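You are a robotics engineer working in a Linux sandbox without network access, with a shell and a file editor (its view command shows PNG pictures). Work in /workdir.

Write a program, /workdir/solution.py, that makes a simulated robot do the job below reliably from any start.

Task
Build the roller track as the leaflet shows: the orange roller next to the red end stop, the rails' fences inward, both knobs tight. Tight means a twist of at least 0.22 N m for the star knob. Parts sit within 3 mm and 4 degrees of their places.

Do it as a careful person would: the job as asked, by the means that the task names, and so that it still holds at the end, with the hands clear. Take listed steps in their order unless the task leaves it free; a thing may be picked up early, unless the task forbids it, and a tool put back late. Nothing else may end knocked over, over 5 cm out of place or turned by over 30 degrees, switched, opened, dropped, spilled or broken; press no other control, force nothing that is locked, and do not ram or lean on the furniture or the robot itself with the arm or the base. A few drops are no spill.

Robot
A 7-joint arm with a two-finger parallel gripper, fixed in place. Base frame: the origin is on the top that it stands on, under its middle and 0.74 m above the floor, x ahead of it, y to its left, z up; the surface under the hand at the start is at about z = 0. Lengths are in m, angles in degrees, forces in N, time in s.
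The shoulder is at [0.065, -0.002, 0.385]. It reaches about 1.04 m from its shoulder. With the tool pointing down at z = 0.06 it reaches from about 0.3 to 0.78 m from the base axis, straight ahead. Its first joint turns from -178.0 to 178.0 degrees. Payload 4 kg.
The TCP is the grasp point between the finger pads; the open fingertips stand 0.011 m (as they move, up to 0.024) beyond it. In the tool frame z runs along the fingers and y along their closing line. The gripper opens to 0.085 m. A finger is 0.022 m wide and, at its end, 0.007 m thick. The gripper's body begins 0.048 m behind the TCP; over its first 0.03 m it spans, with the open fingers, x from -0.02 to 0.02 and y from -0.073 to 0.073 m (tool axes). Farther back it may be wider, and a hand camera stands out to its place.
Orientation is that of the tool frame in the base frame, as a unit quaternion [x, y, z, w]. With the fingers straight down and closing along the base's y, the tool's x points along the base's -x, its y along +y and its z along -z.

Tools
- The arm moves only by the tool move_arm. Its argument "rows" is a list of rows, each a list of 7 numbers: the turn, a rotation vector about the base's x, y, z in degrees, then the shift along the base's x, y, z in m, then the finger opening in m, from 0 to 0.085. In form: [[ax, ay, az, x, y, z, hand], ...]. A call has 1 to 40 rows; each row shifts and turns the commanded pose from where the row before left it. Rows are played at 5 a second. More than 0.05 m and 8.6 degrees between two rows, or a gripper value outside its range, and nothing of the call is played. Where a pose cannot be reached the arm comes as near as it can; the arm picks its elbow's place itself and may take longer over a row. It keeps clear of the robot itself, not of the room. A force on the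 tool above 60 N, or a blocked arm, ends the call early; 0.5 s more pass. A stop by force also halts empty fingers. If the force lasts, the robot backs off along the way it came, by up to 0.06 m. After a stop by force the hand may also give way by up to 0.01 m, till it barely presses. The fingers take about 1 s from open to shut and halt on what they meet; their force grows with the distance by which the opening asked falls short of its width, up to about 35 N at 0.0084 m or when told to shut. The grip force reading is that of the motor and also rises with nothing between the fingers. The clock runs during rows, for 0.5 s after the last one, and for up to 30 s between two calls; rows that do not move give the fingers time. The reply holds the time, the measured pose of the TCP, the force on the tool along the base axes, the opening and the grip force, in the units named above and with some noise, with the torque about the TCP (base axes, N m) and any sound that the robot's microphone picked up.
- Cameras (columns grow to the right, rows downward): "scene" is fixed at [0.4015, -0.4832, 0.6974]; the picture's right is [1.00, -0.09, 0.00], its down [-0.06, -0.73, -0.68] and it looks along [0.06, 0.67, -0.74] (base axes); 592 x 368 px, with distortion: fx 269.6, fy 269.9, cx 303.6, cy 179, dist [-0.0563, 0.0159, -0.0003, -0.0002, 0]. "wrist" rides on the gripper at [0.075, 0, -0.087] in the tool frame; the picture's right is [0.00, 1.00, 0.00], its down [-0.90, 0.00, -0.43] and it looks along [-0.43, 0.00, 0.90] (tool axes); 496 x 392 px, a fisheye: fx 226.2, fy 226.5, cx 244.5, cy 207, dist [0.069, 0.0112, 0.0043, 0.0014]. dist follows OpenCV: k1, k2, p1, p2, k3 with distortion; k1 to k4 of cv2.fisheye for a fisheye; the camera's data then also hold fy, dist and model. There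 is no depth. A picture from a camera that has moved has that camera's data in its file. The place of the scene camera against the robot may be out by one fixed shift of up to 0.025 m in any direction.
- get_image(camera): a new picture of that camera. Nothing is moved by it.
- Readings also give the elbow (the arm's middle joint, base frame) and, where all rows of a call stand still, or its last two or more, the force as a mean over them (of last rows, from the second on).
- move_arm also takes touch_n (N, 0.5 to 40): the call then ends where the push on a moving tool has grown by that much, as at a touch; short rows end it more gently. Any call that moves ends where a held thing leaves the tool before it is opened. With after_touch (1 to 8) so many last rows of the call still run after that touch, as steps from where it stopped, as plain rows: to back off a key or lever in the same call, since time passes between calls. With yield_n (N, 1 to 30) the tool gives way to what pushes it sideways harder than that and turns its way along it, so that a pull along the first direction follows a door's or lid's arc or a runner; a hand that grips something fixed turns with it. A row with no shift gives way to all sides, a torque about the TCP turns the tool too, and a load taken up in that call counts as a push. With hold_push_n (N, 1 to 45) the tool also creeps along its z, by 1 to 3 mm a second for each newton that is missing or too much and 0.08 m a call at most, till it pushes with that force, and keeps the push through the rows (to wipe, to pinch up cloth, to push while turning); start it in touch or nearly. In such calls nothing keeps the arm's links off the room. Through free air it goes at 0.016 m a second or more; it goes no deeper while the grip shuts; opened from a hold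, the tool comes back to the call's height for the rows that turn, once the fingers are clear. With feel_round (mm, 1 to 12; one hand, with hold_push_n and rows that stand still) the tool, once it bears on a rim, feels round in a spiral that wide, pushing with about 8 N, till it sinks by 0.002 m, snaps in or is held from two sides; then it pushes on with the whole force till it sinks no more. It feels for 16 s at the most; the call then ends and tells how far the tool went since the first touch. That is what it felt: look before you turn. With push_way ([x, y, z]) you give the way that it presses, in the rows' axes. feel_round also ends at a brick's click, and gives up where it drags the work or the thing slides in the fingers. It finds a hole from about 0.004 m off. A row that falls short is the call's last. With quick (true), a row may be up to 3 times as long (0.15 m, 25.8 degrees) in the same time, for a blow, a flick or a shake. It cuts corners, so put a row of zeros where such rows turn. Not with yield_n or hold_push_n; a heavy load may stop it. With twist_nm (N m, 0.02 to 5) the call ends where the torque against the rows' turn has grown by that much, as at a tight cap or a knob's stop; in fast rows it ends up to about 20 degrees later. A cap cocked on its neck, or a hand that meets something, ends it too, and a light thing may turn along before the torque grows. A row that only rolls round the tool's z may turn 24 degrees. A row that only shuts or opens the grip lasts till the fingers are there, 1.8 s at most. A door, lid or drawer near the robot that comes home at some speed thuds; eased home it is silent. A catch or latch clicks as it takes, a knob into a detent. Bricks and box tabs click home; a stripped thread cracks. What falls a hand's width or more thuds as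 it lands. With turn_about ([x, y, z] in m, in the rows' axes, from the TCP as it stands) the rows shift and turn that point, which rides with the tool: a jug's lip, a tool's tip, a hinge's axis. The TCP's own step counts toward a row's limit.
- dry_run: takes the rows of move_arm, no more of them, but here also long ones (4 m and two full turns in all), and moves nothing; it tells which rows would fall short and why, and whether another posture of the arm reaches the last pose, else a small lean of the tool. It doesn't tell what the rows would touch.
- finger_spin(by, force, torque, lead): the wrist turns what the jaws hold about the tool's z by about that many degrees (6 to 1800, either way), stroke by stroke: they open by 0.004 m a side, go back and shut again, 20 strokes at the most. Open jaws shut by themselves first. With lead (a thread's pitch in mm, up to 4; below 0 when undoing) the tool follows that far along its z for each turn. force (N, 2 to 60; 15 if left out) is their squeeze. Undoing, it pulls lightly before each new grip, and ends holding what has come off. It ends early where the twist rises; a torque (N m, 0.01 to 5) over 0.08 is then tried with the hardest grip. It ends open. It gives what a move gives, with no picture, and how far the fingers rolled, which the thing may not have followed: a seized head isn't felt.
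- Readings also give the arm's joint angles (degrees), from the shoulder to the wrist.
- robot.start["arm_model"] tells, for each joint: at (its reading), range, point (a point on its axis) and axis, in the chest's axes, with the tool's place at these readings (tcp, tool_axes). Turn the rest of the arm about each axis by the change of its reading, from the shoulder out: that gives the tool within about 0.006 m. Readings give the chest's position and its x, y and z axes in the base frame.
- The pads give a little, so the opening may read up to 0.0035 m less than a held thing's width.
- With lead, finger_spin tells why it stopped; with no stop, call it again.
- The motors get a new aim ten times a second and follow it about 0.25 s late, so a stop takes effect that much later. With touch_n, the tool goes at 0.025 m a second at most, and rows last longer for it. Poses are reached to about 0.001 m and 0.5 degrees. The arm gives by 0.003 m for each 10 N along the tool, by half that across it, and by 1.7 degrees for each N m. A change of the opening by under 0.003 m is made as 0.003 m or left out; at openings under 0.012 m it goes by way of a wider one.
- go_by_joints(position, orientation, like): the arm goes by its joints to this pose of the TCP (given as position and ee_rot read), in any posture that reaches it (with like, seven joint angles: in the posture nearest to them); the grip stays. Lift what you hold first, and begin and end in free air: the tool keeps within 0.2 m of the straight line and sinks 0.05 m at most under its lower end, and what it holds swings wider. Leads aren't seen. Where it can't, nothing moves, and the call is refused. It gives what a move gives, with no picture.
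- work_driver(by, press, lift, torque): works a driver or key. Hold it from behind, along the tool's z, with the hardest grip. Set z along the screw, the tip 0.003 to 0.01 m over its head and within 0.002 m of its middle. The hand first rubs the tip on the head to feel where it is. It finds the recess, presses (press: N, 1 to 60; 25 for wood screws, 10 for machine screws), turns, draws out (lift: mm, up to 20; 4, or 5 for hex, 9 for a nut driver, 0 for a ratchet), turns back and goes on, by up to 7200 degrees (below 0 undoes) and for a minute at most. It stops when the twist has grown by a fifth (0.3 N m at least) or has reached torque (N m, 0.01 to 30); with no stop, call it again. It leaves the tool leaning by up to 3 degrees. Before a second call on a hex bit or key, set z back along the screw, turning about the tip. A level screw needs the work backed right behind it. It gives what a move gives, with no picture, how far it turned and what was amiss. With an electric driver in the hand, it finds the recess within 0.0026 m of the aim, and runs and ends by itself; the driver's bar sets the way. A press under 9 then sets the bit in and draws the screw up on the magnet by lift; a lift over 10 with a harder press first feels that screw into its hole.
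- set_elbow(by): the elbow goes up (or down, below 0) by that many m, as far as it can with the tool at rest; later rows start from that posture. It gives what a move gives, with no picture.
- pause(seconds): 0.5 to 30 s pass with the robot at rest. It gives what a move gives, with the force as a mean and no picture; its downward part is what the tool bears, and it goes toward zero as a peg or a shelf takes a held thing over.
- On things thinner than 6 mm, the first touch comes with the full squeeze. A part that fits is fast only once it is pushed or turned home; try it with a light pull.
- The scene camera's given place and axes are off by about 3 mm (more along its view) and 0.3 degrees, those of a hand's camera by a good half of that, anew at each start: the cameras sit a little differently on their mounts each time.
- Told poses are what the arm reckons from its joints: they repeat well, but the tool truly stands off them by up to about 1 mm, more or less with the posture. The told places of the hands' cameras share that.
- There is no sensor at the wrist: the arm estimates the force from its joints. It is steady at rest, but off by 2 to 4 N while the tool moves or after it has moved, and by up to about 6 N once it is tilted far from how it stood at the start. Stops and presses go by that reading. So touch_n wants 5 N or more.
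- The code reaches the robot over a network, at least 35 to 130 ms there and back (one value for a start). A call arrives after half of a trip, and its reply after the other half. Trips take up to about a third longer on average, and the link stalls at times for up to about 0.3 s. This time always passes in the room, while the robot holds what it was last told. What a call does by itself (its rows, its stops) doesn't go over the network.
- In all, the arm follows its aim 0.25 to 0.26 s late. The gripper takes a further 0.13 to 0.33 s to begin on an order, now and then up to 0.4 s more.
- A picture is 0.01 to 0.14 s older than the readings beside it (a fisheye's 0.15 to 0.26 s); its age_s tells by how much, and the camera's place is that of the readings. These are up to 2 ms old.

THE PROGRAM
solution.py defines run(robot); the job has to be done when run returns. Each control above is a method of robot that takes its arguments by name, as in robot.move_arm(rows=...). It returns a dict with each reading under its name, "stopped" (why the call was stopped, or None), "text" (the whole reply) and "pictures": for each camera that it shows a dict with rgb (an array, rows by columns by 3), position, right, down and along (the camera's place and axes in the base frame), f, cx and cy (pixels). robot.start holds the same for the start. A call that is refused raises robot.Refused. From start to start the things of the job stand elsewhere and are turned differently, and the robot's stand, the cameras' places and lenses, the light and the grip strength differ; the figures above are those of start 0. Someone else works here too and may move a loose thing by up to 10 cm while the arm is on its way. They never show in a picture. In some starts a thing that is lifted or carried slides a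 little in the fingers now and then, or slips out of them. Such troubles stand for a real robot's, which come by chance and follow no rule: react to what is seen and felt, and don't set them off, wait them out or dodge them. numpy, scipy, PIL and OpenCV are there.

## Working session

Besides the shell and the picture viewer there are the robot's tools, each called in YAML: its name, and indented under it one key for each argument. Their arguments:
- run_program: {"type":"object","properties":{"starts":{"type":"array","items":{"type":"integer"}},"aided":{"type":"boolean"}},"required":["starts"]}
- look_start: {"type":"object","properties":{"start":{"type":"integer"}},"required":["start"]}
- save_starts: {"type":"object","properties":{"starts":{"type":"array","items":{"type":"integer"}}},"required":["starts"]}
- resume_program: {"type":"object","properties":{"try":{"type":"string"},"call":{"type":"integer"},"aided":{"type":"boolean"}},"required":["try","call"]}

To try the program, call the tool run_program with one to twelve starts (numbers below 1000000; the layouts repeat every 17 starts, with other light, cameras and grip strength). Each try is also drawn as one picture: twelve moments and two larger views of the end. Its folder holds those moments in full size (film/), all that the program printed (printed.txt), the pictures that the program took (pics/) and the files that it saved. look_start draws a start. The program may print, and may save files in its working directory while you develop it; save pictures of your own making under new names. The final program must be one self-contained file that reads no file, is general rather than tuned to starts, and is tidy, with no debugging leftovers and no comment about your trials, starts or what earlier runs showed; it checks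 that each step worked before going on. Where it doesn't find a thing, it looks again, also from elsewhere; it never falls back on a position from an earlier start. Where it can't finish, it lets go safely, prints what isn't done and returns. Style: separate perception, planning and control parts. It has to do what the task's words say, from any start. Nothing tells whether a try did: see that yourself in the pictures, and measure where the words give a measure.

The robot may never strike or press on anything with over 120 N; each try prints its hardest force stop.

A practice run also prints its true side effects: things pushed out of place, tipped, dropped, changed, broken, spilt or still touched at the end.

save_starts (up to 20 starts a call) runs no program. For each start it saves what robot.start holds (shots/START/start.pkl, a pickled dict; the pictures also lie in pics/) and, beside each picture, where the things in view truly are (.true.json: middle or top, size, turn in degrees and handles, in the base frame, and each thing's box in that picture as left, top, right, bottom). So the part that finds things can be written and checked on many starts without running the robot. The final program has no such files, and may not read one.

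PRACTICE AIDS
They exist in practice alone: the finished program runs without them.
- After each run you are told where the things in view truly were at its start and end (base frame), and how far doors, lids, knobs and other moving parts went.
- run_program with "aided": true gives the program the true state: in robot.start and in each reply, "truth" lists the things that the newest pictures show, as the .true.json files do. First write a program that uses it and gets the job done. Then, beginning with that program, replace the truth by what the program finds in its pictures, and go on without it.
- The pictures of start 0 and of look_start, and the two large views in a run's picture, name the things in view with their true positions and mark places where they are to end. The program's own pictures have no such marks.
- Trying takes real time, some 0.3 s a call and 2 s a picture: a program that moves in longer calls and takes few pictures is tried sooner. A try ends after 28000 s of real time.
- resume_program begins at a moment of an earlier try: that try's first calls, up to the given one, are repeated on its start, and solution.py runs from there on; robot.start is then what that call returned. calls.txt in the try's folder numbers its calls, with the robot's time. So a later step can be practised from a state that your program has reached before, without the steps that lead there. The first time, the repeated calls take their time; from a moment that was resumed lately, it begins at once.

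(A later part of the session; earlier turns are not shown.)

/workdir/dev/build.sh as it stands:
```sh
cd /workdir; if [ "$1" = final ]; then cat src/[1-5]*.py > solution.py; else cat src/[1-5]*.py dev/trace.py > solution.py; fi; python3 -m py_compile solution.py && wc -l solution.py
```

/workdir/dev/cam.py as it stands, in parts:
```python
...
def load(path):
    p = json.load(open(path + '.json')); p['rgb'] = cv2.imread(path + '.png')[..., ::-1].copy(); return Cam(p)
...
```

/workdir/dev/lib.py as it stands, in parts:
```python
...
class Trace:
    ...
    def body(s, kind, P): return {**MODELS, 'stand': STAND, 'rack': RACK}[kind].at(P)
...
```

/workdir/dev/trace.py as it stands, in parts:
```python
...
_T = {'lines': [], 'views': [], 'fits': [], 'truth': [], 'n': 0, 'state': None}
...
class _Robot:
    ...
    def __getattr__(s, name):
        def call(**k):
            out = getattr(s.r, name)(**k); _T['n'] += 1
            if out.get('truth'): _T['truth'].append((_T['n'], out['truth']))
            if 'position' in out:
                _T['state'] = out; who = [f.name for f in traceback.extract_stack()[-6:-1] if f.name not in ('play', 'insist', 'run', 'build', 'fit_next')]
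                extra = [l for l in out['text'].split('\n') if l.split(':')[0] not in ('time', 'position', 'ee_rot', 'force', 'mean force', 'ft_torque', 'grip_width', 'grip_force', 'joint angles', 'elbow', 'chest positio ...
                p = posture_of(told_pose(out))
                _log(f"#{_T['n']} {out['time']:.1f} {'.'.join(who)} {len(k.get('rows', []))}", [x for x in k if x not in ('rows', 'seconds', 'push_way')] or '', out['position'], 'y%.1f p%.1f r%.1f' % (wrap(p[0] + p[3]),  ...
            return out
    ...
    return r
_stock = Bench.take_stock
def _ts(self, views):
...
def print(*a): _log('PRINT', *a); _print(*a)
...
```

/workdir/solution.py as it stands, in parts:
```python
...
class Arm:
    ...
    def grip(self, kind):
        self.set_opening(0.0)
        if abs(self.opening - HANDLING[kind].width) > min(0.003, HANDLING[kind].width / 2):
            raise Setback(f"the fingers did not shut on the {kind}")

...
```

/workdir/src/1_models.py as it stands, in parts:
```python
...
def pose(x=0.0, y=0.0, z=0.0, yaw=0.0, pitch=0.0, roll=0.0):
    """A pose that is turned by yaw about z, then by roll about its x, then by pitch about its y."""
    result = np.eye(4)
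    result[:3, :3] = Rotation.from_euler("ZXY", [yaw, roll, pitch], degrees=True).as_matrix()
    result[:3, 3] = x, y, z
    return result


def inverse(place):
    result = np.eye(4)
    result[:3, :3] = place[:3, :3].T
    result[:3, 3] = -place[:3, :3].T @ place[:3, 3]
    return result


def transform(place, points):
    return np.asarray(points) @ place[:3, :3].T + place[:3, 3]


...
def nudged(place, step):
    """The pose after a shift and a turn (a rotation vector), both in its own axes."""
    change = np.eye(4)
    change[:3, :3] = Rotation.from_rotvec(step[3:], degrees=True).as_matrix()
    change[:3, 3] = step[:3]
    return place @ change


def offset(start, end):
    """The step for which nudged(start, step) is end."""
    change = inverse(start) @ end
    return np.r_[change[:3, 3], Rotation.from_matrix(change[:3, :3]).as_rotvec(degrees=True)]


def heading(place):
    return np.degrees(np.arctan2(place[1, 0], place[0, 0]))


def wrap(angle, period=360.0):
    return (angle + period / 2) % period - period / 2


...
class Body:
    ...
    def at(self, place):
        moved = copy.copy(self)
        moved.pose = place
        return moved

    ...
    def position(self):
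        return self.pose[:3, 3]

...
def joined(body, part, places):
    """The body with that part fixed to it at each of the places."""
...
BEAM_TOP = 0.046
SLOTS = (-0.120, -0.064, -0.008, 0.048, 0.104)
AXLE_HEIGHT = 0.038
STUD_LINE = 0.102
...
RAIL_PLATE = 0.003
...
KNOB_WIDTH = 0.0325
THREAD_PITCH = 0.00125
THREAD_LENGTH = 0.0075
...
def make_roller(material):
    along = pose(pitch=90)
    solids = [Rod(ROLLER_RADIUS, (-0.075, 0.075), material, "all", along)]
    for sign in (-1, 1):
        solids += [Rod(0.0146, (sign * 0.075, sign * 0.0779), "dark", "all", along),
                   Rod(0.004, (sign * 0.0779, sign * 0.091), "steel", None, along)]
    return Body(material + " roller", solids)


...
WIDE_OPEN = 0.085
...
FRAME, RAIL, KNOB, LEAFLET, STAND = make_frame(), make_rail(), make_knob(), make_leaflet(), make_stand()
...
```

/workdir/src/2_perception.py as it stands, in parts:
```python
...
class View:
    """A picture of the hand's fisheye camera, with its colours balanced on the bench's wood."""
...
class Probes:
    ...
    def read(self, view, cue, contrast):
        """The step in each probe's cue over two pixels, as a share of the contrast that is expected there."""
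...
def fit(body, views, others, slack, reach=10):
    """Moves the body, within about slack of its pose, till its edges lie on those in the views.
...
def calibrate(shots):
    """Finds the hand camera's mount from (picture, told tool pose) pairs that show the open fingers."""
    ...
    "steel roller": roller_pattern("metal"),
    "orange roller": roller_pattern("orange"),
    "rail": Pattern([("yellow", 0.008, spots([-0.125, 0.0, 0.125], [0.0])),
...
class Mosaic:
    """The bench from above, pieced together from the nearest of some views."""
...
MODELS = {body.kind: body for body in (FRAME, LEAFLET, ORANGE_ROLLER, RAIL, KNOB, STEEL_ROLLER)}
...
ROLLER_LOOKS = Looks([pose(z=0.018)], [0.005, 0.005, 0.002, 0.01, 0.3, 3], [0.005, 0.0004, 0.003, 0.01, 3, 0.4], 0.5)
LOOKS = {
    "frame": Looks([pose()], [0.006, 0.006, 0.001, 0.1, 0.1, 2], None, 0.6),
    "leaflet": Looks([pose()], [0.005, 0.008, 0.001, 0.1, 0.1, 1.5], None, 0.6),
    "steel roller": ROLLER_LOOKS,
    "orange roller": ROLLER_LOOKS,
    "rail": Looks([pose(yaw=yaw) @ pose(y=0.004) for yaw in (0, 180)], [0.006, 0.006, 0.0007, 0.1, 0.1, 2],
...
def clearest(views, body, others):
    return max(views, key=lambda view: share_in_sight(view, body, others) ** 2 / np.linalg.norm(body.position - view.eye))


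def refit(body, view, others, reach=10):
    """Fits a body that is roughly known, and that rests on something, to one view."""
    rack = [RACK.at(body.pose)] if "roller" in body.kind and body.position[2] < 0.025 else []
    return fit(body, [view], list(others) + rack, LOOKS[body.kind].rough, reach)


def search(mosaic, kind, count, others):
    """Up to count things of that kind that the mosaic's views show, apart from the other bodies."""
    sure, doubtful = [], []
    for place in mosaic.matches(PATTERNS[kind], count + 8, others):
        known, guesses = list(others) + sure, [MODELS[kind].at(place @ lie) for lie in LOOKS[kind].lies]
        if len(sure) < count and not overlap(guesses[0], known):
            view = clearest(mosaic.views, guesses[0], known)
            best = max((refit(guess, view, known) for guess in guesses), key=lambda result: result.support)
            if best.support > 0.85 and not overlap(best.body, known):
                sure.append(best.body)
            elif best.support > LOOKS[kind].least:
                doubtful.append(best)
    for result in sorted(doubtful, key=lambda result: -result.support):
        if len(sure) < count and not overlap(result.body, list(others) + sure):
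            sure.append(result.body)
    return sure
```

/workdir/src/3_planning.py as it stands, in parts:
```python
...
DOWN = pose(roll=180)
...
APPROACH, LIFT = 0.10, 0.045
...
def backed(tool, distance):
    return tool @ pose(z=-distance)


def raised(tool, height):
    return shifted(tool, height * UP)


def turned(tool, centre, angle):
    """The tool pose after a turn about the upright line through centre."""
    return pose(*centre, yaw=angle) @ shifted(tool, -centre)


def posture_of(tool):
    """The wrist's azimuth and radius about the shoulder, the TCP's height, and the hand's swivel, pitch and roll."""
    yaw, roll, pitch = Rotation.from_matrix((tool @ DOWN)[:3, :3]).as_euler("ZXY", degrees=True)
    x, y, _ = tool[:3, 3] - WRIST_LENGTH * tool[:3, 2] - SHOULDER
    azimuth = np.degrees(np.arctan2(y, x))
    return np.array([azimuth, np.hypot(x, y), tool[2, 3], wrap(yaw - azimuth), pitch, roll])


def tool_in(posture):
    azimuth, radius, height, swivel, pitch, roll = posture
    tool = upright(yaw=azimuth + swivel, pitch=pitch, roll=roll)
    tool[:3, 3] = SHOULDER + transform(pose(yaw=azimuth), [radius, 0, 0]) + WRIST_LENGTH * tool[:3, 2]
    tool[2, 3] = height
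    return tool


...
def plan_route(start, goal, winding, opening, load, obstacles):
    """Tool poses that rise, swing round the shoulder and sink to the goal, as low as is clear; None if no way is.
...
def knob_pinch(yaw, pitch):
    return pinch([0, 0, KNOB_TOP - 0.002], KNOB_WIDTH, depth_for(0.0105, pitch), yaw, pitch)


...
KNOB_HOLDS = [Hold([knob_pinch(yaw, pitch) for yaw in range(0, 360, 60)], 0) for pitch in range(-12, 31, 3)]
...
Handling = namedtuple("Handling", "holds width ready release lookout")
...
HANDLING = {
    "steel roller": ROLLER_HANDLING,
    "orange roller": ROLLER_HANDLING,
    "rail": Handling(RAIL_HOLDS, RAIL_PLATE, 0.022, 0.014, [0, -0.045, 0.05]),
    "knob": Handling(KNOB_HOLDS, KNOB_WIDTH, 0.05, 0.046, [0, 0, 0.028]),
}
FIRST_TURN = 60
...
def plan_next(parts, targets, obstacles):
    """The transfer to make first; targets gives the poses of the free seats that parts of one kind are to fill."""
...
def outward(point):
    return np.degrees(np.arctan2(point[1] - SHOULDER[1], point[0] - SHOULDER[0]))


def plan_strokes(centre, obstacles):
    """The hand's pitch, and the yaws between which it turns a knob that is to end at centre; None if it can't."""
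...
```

run_program:
  starts: [0,5]
  aided: true

```text
start 0: the program ran to its end; ended at 56 s after 19 calls; force stops 0; side effects: none; picture: runs/013_start0/film.png
truly, at the start (base frame, m): steel roller middle [0.33, 0.637, 0.019], turned -90.0 degrees; steel roller middle [0.33, 0.413, 0.019], turned -90.0 degrees; steel roller middle [0.33, 0.525, 0.019], turned -90.0 degrees; steel roller middle [0.33, 0.469, 0.019], turned -90.0 degrees; brake roller middle [0.33, 0.581, 0.019], turned -90.0 degrees; guide rail middle [0.282, -0.014, 0.013], turned -3.0 degrees; guide rail middle [0.39, -0.123, 0.013], turned 0.0 degrees; star knob middle [0.414, -0.284, 0.02], turned 42.0 degrees; star knob middle [0.331, -0.224, 0.02], turned -117.0 degrees; track frame middle [0.33, 0.2, 0.039], turned -90.0 degrees
truly, at the end (base frame, m): steel roller middle [0.33, 0.637, 0.019], turned -90.0 degrees; steel roller middle [0.33, 0.413, 0.019], turned -90.0 degrees; steel roller middle [0.33, 0.525, 0.019], turned -90.0 degrees; steel roller middle [0.33, 0.469, 0.019], turned -90.0 degrees; brake roller middle [0.33, 0.581, 0.019], turned -90.0 degrees; guide rail middle [0.282, -0.014, 0.013], turned -3.0 degrees; guide rail middle [0.39, -0.123, 0.013], turned 0.0 degrees; star knob middle [0.414, -0.284, 0.02], turned 42.0 degrees; star knob middle [0.331, -0.224, 0.02], turned -117.0 degrees; track frame middle [0.33, 0.2, 0.039], turned -90.0 degrees
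roll dt 2.0 dp [ 0.2 -0.2 -0.1] [120.11   0.14   0.08] [-13.1, 33.4, -59.5, 128.5, 45.0, 42.5, 72.2] None
roll back dt 3.9 dp [-0.4  1.   0.3] [-120.24    0.08    0.24] [85.3, 47.4, 87.3, 131.9, -57.1, 61.3, -52.9] None
shift dt 1.9 dp [ 0.3 -0.2  0.5] [-4.78  0.03 -0.11] [34.6, 19.5, 5.7, 130.0, -3.5, 30.6, -0.7] None
shift2 refused row 1 steps farther than a row can; nothing moved
tilt.3 dt 0.9 dp [ 0.  -1.   0.1] [-27.41  -0.13   0.57] [47.6, 20.0, 22.9, 130.9, -15.8, 31.3, -10.2] None
tilt2 dt 0.8 dp [-0.4  0.7 -0.6] [-49.29   0.14   2.65] [51.3, 19.9, 29.2, 132.6, -23.5, 30.1, -24.3] None
tilt8 refused row 1 steps farther than a row can; nothing moved
quick dt 3.7 dp [-1.   0.2  0. ] [-119.83    0.24    0.08] [84.7, 46.3, 86.4, 132.0, -56.5, 60.3, -53.3] None
quick tw dt 3.4 dp [1.4 0.4 0.3] [120.43   0.21  -0.53] [-21.1, 47.1, -78.7, 128.8, 59.1, 57.1, 56.1] None
tw dt 3.4 dp [-0.3 -0.1 -0.5] [-119.63    0.     -0.16] [84.5, 46.4, 86.1, 131.6, -56.1, 60.4, -53.6] None
lean slow dt 3.5 dp [ 0.  -0.1  0. ] [-32.87  25.14   0.16] [12.2, 20.6, 0.2, 141.3, -20.4, 41.4, -14.3] None
lean quick dt 2.2 dp [0.5 0.5 0.2] [32.61 25.15  0.25] [49.9, 22.8, -21.3, 140.0, 28.1, 45.4, 3.9] None
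lean tw dt 3.6 dp [-0.1 -0.6 -0.5] [-32.81  25.02   0.12] [12.8, 20.7, 0.7, 141.2, -20.5, 41.4, -14.1] None

start 5: the program ran to its end; ended at 55 s after 19 calls; force stops 0; side effects: none; picture: runs/013_start5/film.png
truly, at the start (base frame, m): steel roller middle [0.28, 0.537, 0.019], turned -90.0 degrees; steel roller middle [0.28, 0.313, 0.019], turned -90.0 degrees; steel roller middle [0.28, 0.425, 0.019], turned -90.0 degrees; steel roller middle [0.28, 0.369, 0.019], turned -90.0 degrees; brake roller middle [0.28, 0.481, 0.019], turned -90.0 degrees; guide rail middle [0.283, -0.136, 0.013], turned -7.0 degrees; guide rail middle [0.28, -0.225, 0.013], turned 4.0 degrees; star knob middle [0.248, -0.332, 0.02], turned -22.0 degrees; star knob middle [0.392, -0.349, 0.02], turned 40.0 degrees; leaflet middle [0.553, 0.183, 0.133], turned -94.0 degrees; track frame middle [0.28, 0.1, 0.039], turned -90.0 degrees
truly, at the end (base frame, m): steel roller middle [0.28, 0.537, 0.019], turned -90.0 degrees; steel roller middle [0.28, 0.313, 0.019], turned -90.0 degrees; steel roller middle [0.28, 0.425, 0.019], turned -90.0 degrees; steel roller middle [0.28, 0.369, 0.019], turned -90.0 degrees; brake roller middle [0.28, 0.481, 0.019], turned -90.0 degrees; guide rail middle [0.283, -0.136, 0.013], turned -7.0 degrees; guide rail middle [0.28, -0.225, 0.013], turned 4.0 degrees; star knob middle [0.248, -0.332, 0.02], turned -22.0 degrees; track frame middle [0.28, 0.1, 0.039], turned -90.0 degrees; leaflet middle [0.553, 0.183, 0.133], turned -94.0 degrees
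roll dt 2.1 dp [ 0.9  0.2 -0.1] [120.74  -0.2   -0.3 ] [-21.7, 53.0, -83.9, 128.5, 62.2, 63.5, 52.1] None
roll back dt 3.4 dp [ 0.   0.7 -0.5] [-120.08   -0.08    0.08] [83.5, 41.4, 80.4, 131.7, -53.4, 54.3, -58.2] None
shift dt 1.9 dp [-0.2 -0.4  1.3] [-4.83 -0.37 -0.44] [28.0, 19.5, -2.7, 130.1, 2.6, 30.0, -7.0] None
shift2 refused row 1 steps farther than a row can; nothing moved
tilt.3 dt 1.0 dp [-0.5 -0.7  0.3] [-27.94  -0.12   0.11] [41.0, 19.5, 14.3, 130.6, -9.4, 30.7, -17.4] None
tilt2 dt 0.9 dp [ 0.1  0.4 -0.4] [-49.84  -0.     1.87] [48.1, 19.6, 24.6, 132.1, -18.9, 30.0, -29.6] None
tilt8 refused row 1 steps farther than a row can; nothing moved
quick dt 3.8 dp [-0.2  0.9  0.3] [-119.87    0.16    0.49] [85.8, 50.8, 91.0, 132.1, -58.8, 65.2, -49.9] None
quick tw dt 3.4 dp [ 1.3 -0.5 -0.1] [120.3    0.14   0.08] [-19.2, 43.0, -73.5, 128.4, 55.5, 52.9, 60.3] None
tw dt 3.4 dp [-1.1  0.9 -0.3] [-120.11    0.08    0.24] [85.6, 50.8, 90.6, 131.9, -58.7, 65.2, -50.3] None
lean slow dt 3.6 dp [-0.7  0.4 -0.4] [-33.    24.88   0.01] [12.9, 20.3, 0.7, 141.1, -20.3, 41.8, -14.6] None
lean quick dt 2.2 dp [0.4 0.4 0.5] [32.6  25.1  -0.08] [50.4, 22.2, -21.2, 140.3, 28.2, 45.4, 3.7] None
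lean tw dt 3.7 dp [ 0.1 -0.3 -0.6] [-33.05  24.77   0.03] [12.1, 20.4, -0.4, 141.0, -19.8, 41.6, -15.3] None
```

```bash
cd /workdir; python3 - <<'E'
s=open('src/1_models.py').read()
s=s.replace('(sign * 0.0779, sign * 0.091), "steel", None, along)','(sign * 0.0779, sign * 0.091), "steel", "all", along)')
open('src/1_models.py','w').write(s)
s=open('src/2_perception.py').read()
s=s.replace('''def search(mosaic,''','''def fit_held(part, view, others):
    """Fits a part in the fingers. It is taken to have slid only where that lays clearly more of its edges right."""
    slack = np.array(LOOKS[part.kind].slid)
    firm = fit(part, [view], others, np.minimum(slack, [0.001, 0.0004, 0.0006, 0.4, 0.3, 0.4]), reach=4)
    slid = fit(part, [view], others, slack, reach=16)
    return slid if slid.support > firm.support + 0.06 else firm


def search(mosaic,''')
open('src/2_perception.py','w').write(s)
s=open('src/3_planning.py').read()
s=s.replace('Handling(KNOB_HOLDS, KNOB_WIDTH, 0.05, 0.046,','Handling(KNOB_HOLDS, KNOB_WIDTH, 0.05, 0.049,')
open('src/3_planning.py','w').write(s)
E
cat > src/4_control.py <<'E'


# ======================================================================================
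# Control: the arm with its fingers and its camera, and the moves that seat the parts
# ======================================================================================

class Setback(Exception):
    """Something did not go as planned; the step may be tried again."""


def told_pose(state):
    result = pose(*state["position"])
    result[:3, :3] = Rotation.from_quat(state["ee_rot"]).as_matrix()
    return result


def leg(start, end):
    """The turn (a rotation vector) and the shift from one pose to another, in the base's axes."""
    return np.r_[Rotation.from_matrix(end[:3, :3] @ start[:3, :3].T).as_rotvec(degrees=True), end[:3, 3] - start[:3, 3]]


class Arm:
    """Moves the tool through poses and keeps track of what it holds."""

    ROW_SHIFT, ROW_TURN, QUICK_TURN, CALL_ROWS = 0.045, 8.4, 16.5, 40
    TOUCH = {"touch_n": 7.0}
    PRESS = {"hold_push_n": 7.0, "push_way": [0.0, 0.0, -1.0]}

    def __init__(self, robot):
        self.robot, self.state = robot, robot.start
        self.mount, self.bias = None, np.eye(4)
        self.aim, self.asked = self.tool, WIDE_OPEN  # the pose and the opening that the arm was last told
        self.load = None  # the held part, posed in the tool frame

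    @property
    def tool(self):
        return told_pose(self.state) @ self.bias

    @property
    def opening(self):
        return self.state["grip_width"]

    @property
    def carried(self):
        return self.load.at(self.tool @ self.load.pose)

    def play(self, path, **guards):
        """Goes through the tool poses, and tells whether it was stopped early."""
        rows, longest_turn = [], self.QUICK_TURN if guards.get("quick") else self.ROW_TURN
        for step in map(leg, [self.aim] + path[:-1], path):
            count = int(max(np.linalg.norm(step[:3]) / longest_turn, np.linalg.norm(step[3:]) / self.ROW_SHIFT)) + 1
            rows += [(step / count).tolist() + [self.asked]] * count
        for first in range(0, len(rows), self.CALL_ROWS):
            self.state = self.robot.move_arm(rows=rows[first:first + self.CALL_ROWS], **guards)
            if self.state["stopped"]:
                break
        stopped = bool(self.state["stopped"])
        self.aim = self.tool if stopped or "hold_push_n" in guards else path[-1]
        self.check_load()
        return stopped

    def check_load(self):
        if self.load and self.opening < 0.6 * HANDLING[self.load.kind].width:
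            kind, self.load = self.load.kind, None
            raise Setback(f"the {kind} slipped out of the fingers")

    def rest(self, seconds=0.5):
        self.state = self.robot.pause(seconds=seconds)
        self.check_load()

    def follow(self, path, **guards):
        """Goes through tool poses that lie in free air."""
        stopped, self.aim = self.play(path, **guards), self.tool
        if stopped:
            self.rest(1.0)
        if stopped or np.linalg.norm(self.tool[:3, 3] - path[-1][:3, 3]) > 0.012:
            raise Setback("the arm was held up on its way")

    def travel(self, goal, obstacles):
        route = plan_route(self.tool, goal, self.state["joint angles"][6], max(self.opening, self.asked), self.load, obstacles)
        if route is None:
            raise Setback("no clear way was found")
        self.follow(route)

    def feel_to(self, goal):
        """Goes slowly toward the goal till it touches something, and tells how far short of it the tool is."""
        self.play([goal], **self.TOUCH)
        return np.linalg.norm(self.tool[:3, 3] - goal[:3, 3])

    def set_opening(self, opening):
        self.load, self.asked = None, opening
        self.play([self.aim])

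    def shoot(self):
        """A picture of the hand's camera, taken at rest, and the tool's pose as told beside it."""
        self.rest()
        return self.robot.get_image(camera="wrist")["pictures"]["wrist"], told_pose(self.state)

    def look(self):
        picture, told = self.shoot()
        view = View(picture, self.opening, self.mount)
        self.bias, self.aim = inverse(told) @ view.tool, view.tool
        return view


def above(arm, goal):
    return arm.tool[2, 3] - goal[2, 3]


def lay_roller(arm, goal):
    """Lowers the axles into their slots, and tells whether they got there."""
    arm.follow([raised(goal, 0.018)])
    arm.feel_to(raised(goal, -0.001))
    return above(arm, goal) < 0.003


def lay_rail(arm, goal):
    """Lowers the rail over its stud and onto its pins, and tells whether it lies on the beam."""
    arm.follow([raised(goal, 0.042), raised(goal, 0.032)])
    arm.follow([raised(goal, 0.021)])
    arm.feel_to(raised(goal, -0.001))
    if above(arm, goal) > 0.010:
        arm.play([arm.aim] * 3, feel_round=3, **arm.PRESS)
    if 0.002 < above(arm, goal) < 0.010:
        stud = arm.carried.position
        arm.play([turned(arm.aim, stud, angle) for angle in (0, 0.8, 1.6, 0.8, 0, -0.8, -1.6, -0.8, 0)], **arm.PRESS)
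    return above(arm, goal) < 0.002


def start_knob(arm, goal):
    """Lowers the knob over its stud and starts the thread, and tells whether it went on."""
    arm.follow([raised(goal, 0.019)])
    arm.feel_to(raised(goal, THREAD_LENGTH - 0.001))
    if above(arm, goal) > THREAD_LENGTH + 0.002:
        arm.play([arm.aim] * 3, feel_round=3, **arm.PRESS)
    if above(arm, goal) > THREAD_LENGTH + 0.002:
        return False
    arm.play([turned(arm.aim, arm.carried.position, angle) for angle in np.linspace(0, -FIRST_TURN, 9)], **arm.PRESS)
    return True


class Screwer:
    """Turns a knob down its stud stroke by stroke, and keeps track of the knob's axis, height and turn."""

    ALERT_TWIST, TIGHT_TWIST = 0.4, 0.6
    NUDGE = 4.0

    def __init__(self, arm, strokes, knob, bottom):
        self.arm, self.strokes, self.bottom = arm, strokes, bottom
        self.centre, self.yaw = knob.position.copy(), heading(knob.pose)
        self.yaw += self.way_back()
        self.to_go = (self.centre[2] - bottom) / THREAD_PITCH * 360

    def way_back(self):
        """The widest turn back after which the fingers meet the knob's flats again."""
        return (self.strokes.start + 8 - self.yaw) // 60 * 60

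    def tool_at(self, yaw):
        return pose(*self.centre) @ knob_pinch(yaw, self.strokes.pitch)

    def arc(self, end, step):
        return [self.tool_at(yaw) for yaw in np.linspace(self.yaw, end, int(abs(end - self.yaw) / step) + 2)[1:]]

    def recentre(self):
        """The shut fingers draw the hand onto the knob's axis along their closing line."""
        closing = self.arm.tool[:2, 1]
        self.centre[:2] += closing * (closing @ (self.arm.tool - self.tool_at(self.yaw))[:2, 3])

    def turn(self, end, step=8.0, **guards):
        """Turns the gripped knob to that yaw, and tells whether it was stopped early."""
        stopped = self.arm.play(self.arc(end, step), **guards)
        middle = (self.yaw + end) / 2
        reached = middle + wrap(heading(self.arm.tool @ DOWN) - middle) if stopped else end
        self.to_go -= self.yaw - reached
        self.centre[2], self.yaw = self.bottom + max(0, self.to_go) * THREAD_PITCH / 360, reached
        return stopped

    def resists(self):
        """Turns on in small steps, and tells whether the knob resists as a tight one does."""
        twists = [0.0]
        while len(twists) < 7 and self.yaw > self.strokes.end - 2 * self.NUDGE:
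            self.arm.rest()
            twists.append(self.arm.state["ft_torque"][2])
            prised = self.arm.opening > KNOB_WIDTH + 0.001
            if np.mean(twists[-2:]) > self.TIGHT_TWIST or prised and twists[-1] > self.TIGHT_TWIST:
                return True
            self.turn(self.yaw - self.NUDGE)
        return False

    def stroke(self):
        """Grips the knob and turns it as far as the arm can, and tells whether it got tight on the way."""
        self.arm.set_opening(0.0)
        if not KNOB_WIDTH - 0.003 < self.arm.opening < KNOB_WIDTH + 0.006:
            raise Setback("the fingers did not shut on the knob")
        self.recentre()
        while self.yaw > self.strokes.end + 1:
            far = self.to_go - (self.yaw - self.strokes.end) > 300
            if self.turn(self.strokes.end, 16 if far else 8, quick=bool(far), twist_nm=self.ALERT_TWIST) and self.resists():
                return True
        self.recentre()
        return False

    def tighten(self):
        if self.arm.feel_to(self.tool_at(self.yaw)) > 0.003:
            raise Setback("the fingers met something on their way to the knob")
        while not self.stroke():
            if self.to_go < -720:
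                raise Setback("the knob does not get tight")
            self.arm.set_opening(HANDLING["knob"].release)
            start = self.yaw + self.way_back()
            self.arm.follow(self.arc(start, 16), quick=True)
            self.yaw = start
E
cat > src/5_job.py <<'E'


# ======================================================================================
# The job: what stands where, and the leaflet's steps
# ======================================================================================

Seat = namedtuple("Seat", "kind name x y z yaw")
SIDES = ((-1, "right"), (1, "left"))
SEATS = ([Seat("steel roller", f"steel roller {number + 1}", x, 0, AXLE_HEIGHT, 90) for number, x in enumerate(SLOTS[:-1])]
         + [Seat("orange roller", "orange roller", SLOTS[-1], 0, AXLE_HEIGHT, 90)]
         + [Seat("rail", side + " rail", 0, sign * STUD_LINE, BEAM_TOP, 90 - 90 * sign) for sign, side in SIDES]
         + [Seat("knob", side + " knob", 0, sign * STUD_LINE, BEAM_TOP + RAIL_PLATE, 0) for sign, side in SIDES])

# The wrist's azimuths and radius for each round of looking over the bench; a later round is for what is still missing.
SURVEYS = (((75, 35, -5, -45, -85), 0.30), ((-65, -25, 15, 55, 95), 0.42), ((125, 60, 0, -60, -115), 0.34))
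SURVEY_HEIGHT, SURVEY_PITCH = 0.32, -15


class Bench:
    """What is known to stand where."""

    def __init__(self):
        self.frame, self.leaflet = None, None
        self.loose = []
        self.fitted = {}  # for each filled seat, its part's pose in the frame's axes

    def seated(self, seat):
        return MODELS[seat.kind].at(self.frame.pose @ self.fitted[seat])

    def bodies(self, but=None):
        known = [STAND, self.frame, self.leaflet] + self.loose + [self.seated(seat) for seat in self.fitted if seat != but]
        return [body for body in known if body and body is not but]

    def free_seats(self, kind):
        return [seat for seat in SEATS if seat.kind == kind and seat not in self.fitted]

    def parts(self, kind):
        return [part for part in self.loose if part.kind == kind]

    def target(self, seat):
        """Where the seat's part is to be. A knob is set on so that its first turn passes the arm's outward direction."""
        place = self.frame.pose @ pose(seat.x, seat.y, seat.z, seat.yaw)
        return pose(*place[:3, 3], outward(place[:3, 3]) + FIRST_TURN / 2) if seat.kind == "knob" else place

    def missing(self):
        """The kinds of which fewer are known than the job has."""
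        return [kind for kind, body in (("frame", self.frame), ("leaflet", self.leaflet)) if body is None] + [
            kind for kind in HANDLING if len(self.parts(kind)) < len(self.free_seats(kind))]

    def take_stock(self, views):
        """Finds the loose parts anew, and the frame and the leaflet where they aren't known."""
        mosaic, self.loose = Mosaic(views), []
        if self.frame and not self.locate_frame(clearest(views, self.frame, [])) and not self.fitted:
            self.frame = None
        self.frame = self.frame or next(iter(search(mosaic, "frame", 1, self.bodies())), None)
        self.leaflet = self.leaflet or next(iter(search(mosaic, "leaflet", 1, self.bodies())), None)
        for kind in ("orange roller", "rail", "knob", "steel roller"):
            if self.free_seats(kind):
                self.loose += search(mosaic, kind, len(self.free_seats(kind)), self.bodies())

    def locate_frame(self, view, others=()):
        """Fits the frame, with the rails that are on it, to the view, and tells whether it was seen."""
        rails = [self.fitted[seat] for seat in self.fitted if seat.kind == "rail"]
        around = [body for body in self.bodies(but=self.frame) if body.kind != "rail" or body in self.loose]
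        found = fit(joined(FRAME, RAIL, rails).at(self.frame.pose), [view], around + list(others), [0.004, 0.004, 0.002, 0.2, 0.2, 1])
        if found.support > LOOKS["frame"].least:
            self.frame = FRAME.at(pose(*found.body.position, heading(found.body.pose)))
        return found.support > LOOKS["frame"].least

    def confirm(self, part, view):
        """The loose part as the view shows it. It is struck off where the view doesn't show it."""
        self.loose.remove(part)
        found = refit(part, view, self.bodies(), reach=14)
        if found.support < LOOKS[part.kind].least:
            raise Setback(f"the {part.kind} is not where it was seen")
        self.loose.append(found.body)
        return found.body

    def inspect(self, seat, place, view):
        """Counts a part that was let go at that place as fitted, if the view shows it in its seat."""
        self.fitted.pop(seat, None)
        part = MODELS[seat.kind].at(place)
        self.locate_frame(view, [part])
        slack = {"rail": [0.002, 0.002, 0.003, 1, 1.5, 1], "knob": [0.002, 0.002, 0.003, 1, 1, 6]}
        found = fit(part, [view], self.bodies(), slack.get(seat.kind, [0.002, 0.002, 0.003, 0.01, 1.5, 1]))
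        if found.support < LOOKS[seat.kind].least - 0.1:
            raise Setback(f"the {seat.name} is not to be seen in its seat")
        target = self.target(seat)
        if seat.kind == "knob":
            height = np.clip(found.body.position[2] - target[2, 3], 0, THREAD_LENGTH)
            target = pose(*raised(target, height)[:3, 3], heading(found.body.pose))
        ends = np.outer([-0.85, 0.85], [part.bounds.half[0], 0, 0])
        miss = transform(found.body.pose, ends) - transform(target, ends)
        if np.abs(miss[:, :2]).max() > 0.0035 or miss[:, 2].max() > 0.0035:
            self.loose.append(found.body)
            raise Setback(f"the {seat.name} lies off its seat")
        self.fitted[seat] = inverse(self.frame.pose) @ target


class Job:
    """Carries out the leaflet's steps, and checks each before going on."""

    TRIES = 5

    def __init__(self, robot):
        self.arm, self.bench = Arm(robot), Bench()
        self.origin = None  # the tool pose at which the held part was taken
        self.tight = set()

    def survey(self):
        """Looks over the bench, from ever more places, till everything is found."""
        arm, shots = self.arm, []
        arm.asked = WIDE_OPEN
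        for azimuths, radius in SURVEYS:
            here = posture_of(arm.tool)[0]
            for azimuth in azimuths[::1 if abs(azimuths[0] - here) < abs(azimuths[-1] - here) else -1]:
                arm.travel(tool_in([azimuth, radius, SURVEY_HEIGHT, 0, SURVEY_PITCH, 0]), self.bench.bodies())
                shots.append(arm.shoot())
            arm.mount = arm.mount or calibrate(shots)
            self.bench.take_stock([View(picture, WIDE_OPEN, arm.mount) for picture, _ in shots])
            if not self.bench.missing():
                return

    def take(self, transfer):
        arm, bench, part = self.arm, self.bench, transfer.part
        handling = HANDLING[part.kind]
        arm.asked = handling.ready
        arm.travel(backed(part.pose @ transfer.grasp, APPROACH), bench.bodies())
        part = bench.confirm(part, arm.look())
        arm.follow([backed(part.pose @ transfer.grasp, 0.035)])
        part = bench.confirm(part, arm.look())
        bench.loose.remove(part)
        if arm.feel_to(part.pose @ transfer.grasp) > 0.003:
            raise Setback(f"the fingers met something on their way to the {part.kind}")
        arm.set_opening(0.0)
        if abs(arm.opening - handling.width) > min(0.003, handling.width / 2):
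            raise Setback(f"the fingers did not shut on the {part.kind}")
        # The pads centre and square the part; the rest of the tool's miss stays in the grip.
        miss = offset(transfer.held, inverse(arm.tool) @ part.pose @ transfer.grasp @ transfer.held)
        arm.load, self.origin = part.at(nudged(transfer.held, miss * [1, 0, 1, 0, 1, 0])), arm.tool
        arm.follow([raised(arm.tool, LIFT)])

    def aim(self, transfer):
        """Sees how the part sits in the fingers and where its seat is, and returns the tool pose that joins them."""
        arm, bench, seat = self.arm, self.bench, transfer.seat

        def tool_for(place):
            return place @ transfer.put @ transfer.held @ inverse(arm.load.pose)

        arm.travel(tool_for(bench.target(seat) @ pose(*HANDLING[seat.kind].lookout)), bench.bodies())
        view = arm.look()
        if not bench.locate_frame(view, [arm.carried]):
            raise Setback("the frame is not where it was seen")
        found = fit_held(arm.carried, view, bench.bodies())
        if found.support < LOOKS[seat.kind].least:
            raise Setback(f"the {seat.kind} does not sit in the fingers as it should")
        arm.load = arm.load.at(inverse(view.tool) @ found.body.pose)
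        return tool_for(bench.target(seat))

    def put(self, transfer):
        arm, seat = self.arm, transfer.seat
        lower = {"rail": lay_rail, "knob": start_knob}.get(seat.kind, lay_roller)
        for _ in range(3):
            goal = self.aim(transfer)
            if lower(arm, goal):
                break
            arm.follow([raised(goal, 0.03)])
        else:
            raise Setback(f"the {seat.name} does not go into its seat")
        self.leave(seat, arm.carried.pose @ inverse(transfer.put @ transfer.held))

    def leave(self, seat, place):
        """Lets go of the part at that place, draws back, and looks whether it sits in its seat."""
        self.arm.set_opening(HANDLING[seat.kind].release)
        self.arm.follow([backed(self.arm.tool, 0.035 if seat.kind == "knob" else 0.07)])
        self.bench.inspect(seat, place, self.arm.look())

    def fit_next(self, kind):
        bench = self.bench
        if kind in bench.missing() or bench.frame is None:
            self.survey()
        if bench.frame is None or not bench.parts(kind):
            raise Setback(f"no {kind if bench.frame else 'frame'} was found")
        transfer = plan_next(bench.parts(kind), {seat: bench.target(seat) for seat in bench.free_seats(kind)}, bench.bodies())
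        if transfer is None:
            raise Setback(f"the hand can't get at the {kind}")
        self.take(transfer)
        self.put(transfer)

    def tighten(self, seat):
        arm, bench = self.arm, self.bench
        home = bench.target(seat)[:3, 3]
        strokes = plan_strokes(home, bench.bodies(but=seat))
        if strokes is None:
            raise Setback(f"the hand can't turn the {seat.name}")
        screwer = Screwer(arm, strokes, bench.seated(seat), home[2])
        arm.asked = HANDLING["knob"].release
        arm.travel(backed(screwer.tool_at(screwer.yaw), 0.03), bench.bodies())
        try:
            screwer.tighten()
        finally:
            self.leave(seat, pose(*screwer.centre, screwer.yaw))
        if bench.seated(seat).position[2] - bench.target(seat)[2, 3] > 0.002:
            raise Setback(f"the {seat.name} resists before it is down on its rail")
        self.tight.add(seat)

    def let_go(self):
        """Puts a held part back where it was taken, and draws the open hand away."""
        arm = self.arm
        if arm.load:
            part = arm.load
            try:
                arm.travel(raised(self.origin, LIFT), self.bench.bodies())
                arm.feel_to(self.origin)
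            except Setback:
                pass
            arm.set_opening(HANDLING[part.kind].ready)
        elif arm.asked == 0:
            arm.set_opening(min(WIDE_OPEN, arm.opening + 0.012))
        arm.play([raised(arm.tool, np.clip(0.16 - arm.tool[2, 3], 0, 0.06))])

    def insist(self, step, *arguments):
        """Tries a step till it works; the last setback is passed on."""
        for attempt in range(self.TRIES):
            try:
                return step(*arguments)
            except Setback as setback:
                print("Setback:", setback)
                self.let_go()
                if attempt == self.TRIES - 1:
                    raise

    def undone(self):
        return [seat.name + " not fitted" if seat not in self.bench.fitted else seat.name + " not tight"
                for seat in SEATS if seat not in self.bench.fitted or seat.kind == "knob" and seat not in self.tight]

    def build(self):
        for seat in SEATS:
            self.insist(self.fit_next, seat.kind)
            for knob in [seat for seat in self.bench.fitted if seat.kind == "knob" and seat not in self.tight]:
                self.insist(self.tighten, knob)
        self.arm.follow([raised(self.arm.tool, 0.1)])


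def run(robot):
    job = Job(robot)
    try:
        job.build()
    except Setback as setback:
        print("Stopped:", setback)
    print("Not done: " + ", ".join(job.undone()) if job.undone() else "The roller track is built.")
E
python3 - <<'E'
s=open('/workdir/dev/trace.py').read()
s=s.replace("_stock = Bench.take_stock","""_play = Arm.play
def _pl(self, path, **g):
    r = _play(self, path, **g)
    _T['lines'][-1] += ' miss ' + str(np.round(np.r_[leg(path[-1], self.tool)[3:] * 1000, leg(path[-1], self.tool)[:3]], 1)); return r
Arm.play = _pl
_stock = Bench.take_stock""").replace("not in ('play',","not in ('play', '_pl',").replace("[x for x in k if x not in ('rows', 'seconds', 'push_way')]","[x for x in k if x not in ('rows', 'seconds', 'push_way') and k[x]]").replace("*extra)","*[e.replace('the force on the tool changed by as much as was asked', 'touch').split('; the commanded')[0] for e in extra])")
open('/workdir/dev/trace.py','w').write(s)
E
sed -i 's/^LOOKS = {/LOOKS = {/; s/"frame": Looks(\[pose()\], \[0.006, 0.006, 0.001, 0.1, 0.1, 2\], None, 0.6)/"frame": Looks([pose()], [0.006, 0.006, 0.001, 0.1, 0.1, 2], None, 0.55)/' src/2_perception.py
sh dev/build.sh; python3 dev/p1.py 5
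```

```text
1532 solution.py
5 8s st (r0.49 s-59 p5 r0)(r0.25 s-11 p5 r0) z0.13/0.12 | or (r0.54 s-62 p5 r0)(r0.25 s-10 p5 r-9) z0.13/0.12 | ra (r0.41 s38 p21 r0)(r0.26 s32 p21 r0) z0.13/0.16 x0.01 | ra (r0.27 s27 p0 r0)(r0.32 s-108 p0 r0) z0.15/0.16 x0.00 | kn (r0.59 s21 p21 r0)(r0.26 s17 p21 r0) z0.18/0.16 st p25 120 | kn (r0.38 s-21 p0 r0)(r0.34 s30 p0 r0) z0.17/0.16 st p0 240
```

run_program:
  starts: [0,5,4,15]
  aided: true

```text
start 0: the program ran to its end; ended at 569 s after 328 calls; force stops 0; side effects: none; picture: runs/014_start0/film.png
truly, at the start (base frame, m): steel roller middle [0.33, 0.637, 0.019], turned -90.0 degrees; steel roller middle [0.33, 0.413, 0.019], turned -90.0 degrees; steel roller middle [0.33, 0.525, 0.019], turned -90.0 degrees; steel roller middle [0.33, 0.469, 0.019], turned -90.0 degrees; brake roller middle [0.33, 0.581, 0.019], turned -90.0 degrees; guide rail middle [0.282, -0.014, 0.013], turned -3.0 degrees; guide rail middle [0.39, -0.123, 0.013], turned 0.0 degrees; star knob middle [0.414, -0.284, 0.02], turned 42.0 degrees; star knob middle [0.331, -0.224, 0.02], turned -117.0 degrees; track frame middle [0.33, 0.2, 0.039], turned -90.0 degrees
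truly, at the end (base frame, m): steel roller middle [0.33, 0.207, 0.038], turned -90.0 degrees; steel roller middle [0.33, 0.319, 0.038], turned -90.0 degrees; steel roller middle [0.33, 0.153, 0.038], turned -90.0 degrees; steel roller middle [0.33, 0.264, 0.038], turned -90.0 degrees; brake roller middle [0.33, 0.097, 0.038], turned -90.0 degrees; guide rail middle [0.429, 0.2, 0.059], turned -90.0 degrees; guide rail middle [0.231, 0.2, 0.059], turned 90.0 degrees; star knob middle [0.227, 0.2, 0.068], turned 93.0 degrees; star knob middle [0.433, 0.2, 0.068], turned -44.0 degrees; track frame middle [0.33, 0.2, 0.039], turned -90.0 degrees; leaflet middle [0.636, 0.245, 0.133], turned -86.0 degrees
The roller track is built.

start 5: the program ran to its end; ended at 748 s after 420 calls; force stops 2, the hardest at 60 N; side effects: none; picture: runs/014_start5/film.png
truly, at the start (base frame, m): steel roller middle [0.28, 0.537, 0.019], turned -90.0 degrees; steel roller middle [0.28, 0.313, 0.019], turned -90.0 degrees; steel roller middle [0.28, 0.425, 0.019], turned -90.0 degrees; steel roller middle [0.28, 0.369, 0.019], turned -90.0 degrees; brake roller middle [0.28, 0.481, 0.019], turned -90.0 degrees; guide rail middle [0.283, -0.136, 0.013], turned -7.0 degrees; guide rail middle [0.28, -0.225, 0.013], turned 4.0 degrees; star knob middle [0.248, -0.332, 0.02], turned -22.0 degrees; star knob middle [0.392, -0.349, 0.02], turned 40.0 degrees; leaflet middle [0.553, 0.183, 0.133], turned -94.0 degrees; track frame middle [0.28, 0.1, 0.039], turned -90.0 degrees
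truly, at the end (base frame, m): steel roller middle [0.277, 0.11, 0.038], turned -90.0 degrees; steel roller middle [0.279, 0.221, 0.038], turned -90.0 degrees; steel roller middle [0.277, 0.053, 0.038], turned -90.0 degrees; steel roller middle [0.278, 0.166, 0.038], turned -90.0 degrees; brake roller middle [0.275, -0.002, 0.038], turned -90.0 degrees; guide rail middle [0.375, 0.101, 0.059], turned -90.0 degrees; guide rail middle [0.176, 0.102, 0.059], turned 90.0 degrees; star knob middle [0.331, -0.09, 0.02], turned 37.0 degrees; star knob middle [0.173, 0.102, 0.076], turned 115.0 degrees; track frame middle [0.276, 0.101, 0.039], turned -90.0 degrees; leaflet middle [0.553, 0.183, 0.133], turned -94.0 degrees
Setback: the right knob is not to be seen in its seat
Setback: the arm was held up on its way
Setback: the arm was held up on its way
Setback: the knob does not sit in the fingers as it should
Setback: the knob slipped out of the fingers
Stopped: the knob slipped out of the fingers
Not done: right knob not fitted, left knob not fitted

start 4: the program ran to its end; ended at 765 s after 417 calls; force stops 0; side effects: none; picture: runs/014_start4/film.png
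truly, at the start (base frame, m): steel roller middle [0.33, 0.737, 0.019], turned -90.0 degrees; steel roller middle [0.33, 0.513, 0.019], turned -90.0 degrees; steel roller middle [0.33, 0.625, 0.019], turned -90.0 degrees; steel roller middle [0.33, 0.569, 0.019], turned -90.0 degrees; brake roller middle [0.33, 0.681, 0.019], turned -90.0 degrees; guide rail middle [0.329, 0.087, 0.013], turned -8.0 degrees; guide rail middle [0.354, -0.044, 0.013], turned 15.0 degrees; star knob middle [0.151, -0.095, 0.02], turned -124.0 degrees; star knob middle [0.283, -0.14, 0.02], turned -111.0 degrees; track frame middle [0.33, 0.3, 0.039], turned -90.0 degrees
truly, at the end (base frame, m): steel roller middle [0.33, 0.308, 0.038], turned -90.0 degrees; steel roller middle [0.33, 0.419, 0.038], turned -90.0 degrees; steel roller middle [0.33, 0.251, 0.038], turned -90.0 degrees; steel roller middle [0.33, 0.363, 0.038], turned -90.0 degrees; brake roller middle [0.33, 0.196, 0.038], turned -90.0 degrees; guide rail middle [0.429, 0.299, 0.059], turned -90.0 degrees; guide rail middle [0.231, 0.299, 0.059], turned 90.0 degrees; star knob middle [0.227, 0.3, 0.068], turned -60.0 degrees; star knob middle [0.433, 0.3, 0.068], turned -24.0 degrees; track frame middle [0.33, 0.3, 0.039], turned -90.0 degrees; leaflet middle [0.631, 0.32, 0.133], turned -105.0 degrees
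Setback: the rail is not where it was seen
Setback: the right rail lies off its seat
The roller track is built.

start 15: the program ran to its end; ended at 308 s after 208 calls; force stops 0; side effects: none; picture: runs/014_start15/film.png
truly, at the start (base frame, m): steel roller middle [0.613, 0.146, 0.019], turned -135.0 degrees; steel roller middle [0.455, -0.012, 0.019], turned -135.0 degrees; steel roller middle [0.534, 0.067, 0.019], turned -135.0 degrees; steel roller middle [0.494, 0.028, 0.019], turned -135.0 degrees; brake roller middle [0.573, 0.107, 0.019], turned -135.0 degrees; guide rail middle [0.13, -0.305, 0.013], turned -43.0 degrees; guide rail middle [0.031, -0.32, 0.013], turned -55.0 degrees; star knob middle [-0.104, -0.353, 0.02], turned 168.0 degrees; star knob middle [0.095, -0.617, 0.02], turned -117.0 degrees; leaflet middle [0.453, -0.462, 0.133], turned -134.0 degrees; track frame middle [0.304, -0.163, 0.039], turned -135.0 degrees
truly, at the end (base frame, m): steel roller middle [0.27, -0.197, 0.038], turned -135.0 degrees; steel roller middle [0.389, -0.079, 0.038], turned -135.0 degrees; steel roller middle [0.309, -0.157, 0.038], turned -135.0 degrees; steel roller middle [0.35, -0.118, 0.038], turned -135.0 degrees; brake roller middle [0.231, -0.236, 0.038], turned -135.0 degrees; guide rail middle [0.13, -0.305, 0.013], turned -43.0 degrees; guide rail middle [0.234, -0.093, 0.059], turned 45.0 degrees; star knob middle [-0.104, -0.353, 0.02], turned 168.0 degrees; star knob middle [0.095, -0.617, 0.02], turned -117.0 degrees; track frame middle [0.304, -0.163, 0.039], turned -135.0 degrees; leaflet middle [0.453, -0.462, 0.133], turned -134.0 degrees
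Setback: the rail is not where it was seen
Setback: the right rail lies off its seat
Setback: the right rail lies off its seat
Setback: the right rail lies off its seat
Setback: the right rail lies off its seat
Stopped: the right rail lies off its seat
Not done: right rail not fitted, left rail not fitted, right knob not fitted, left knob not fitted
```

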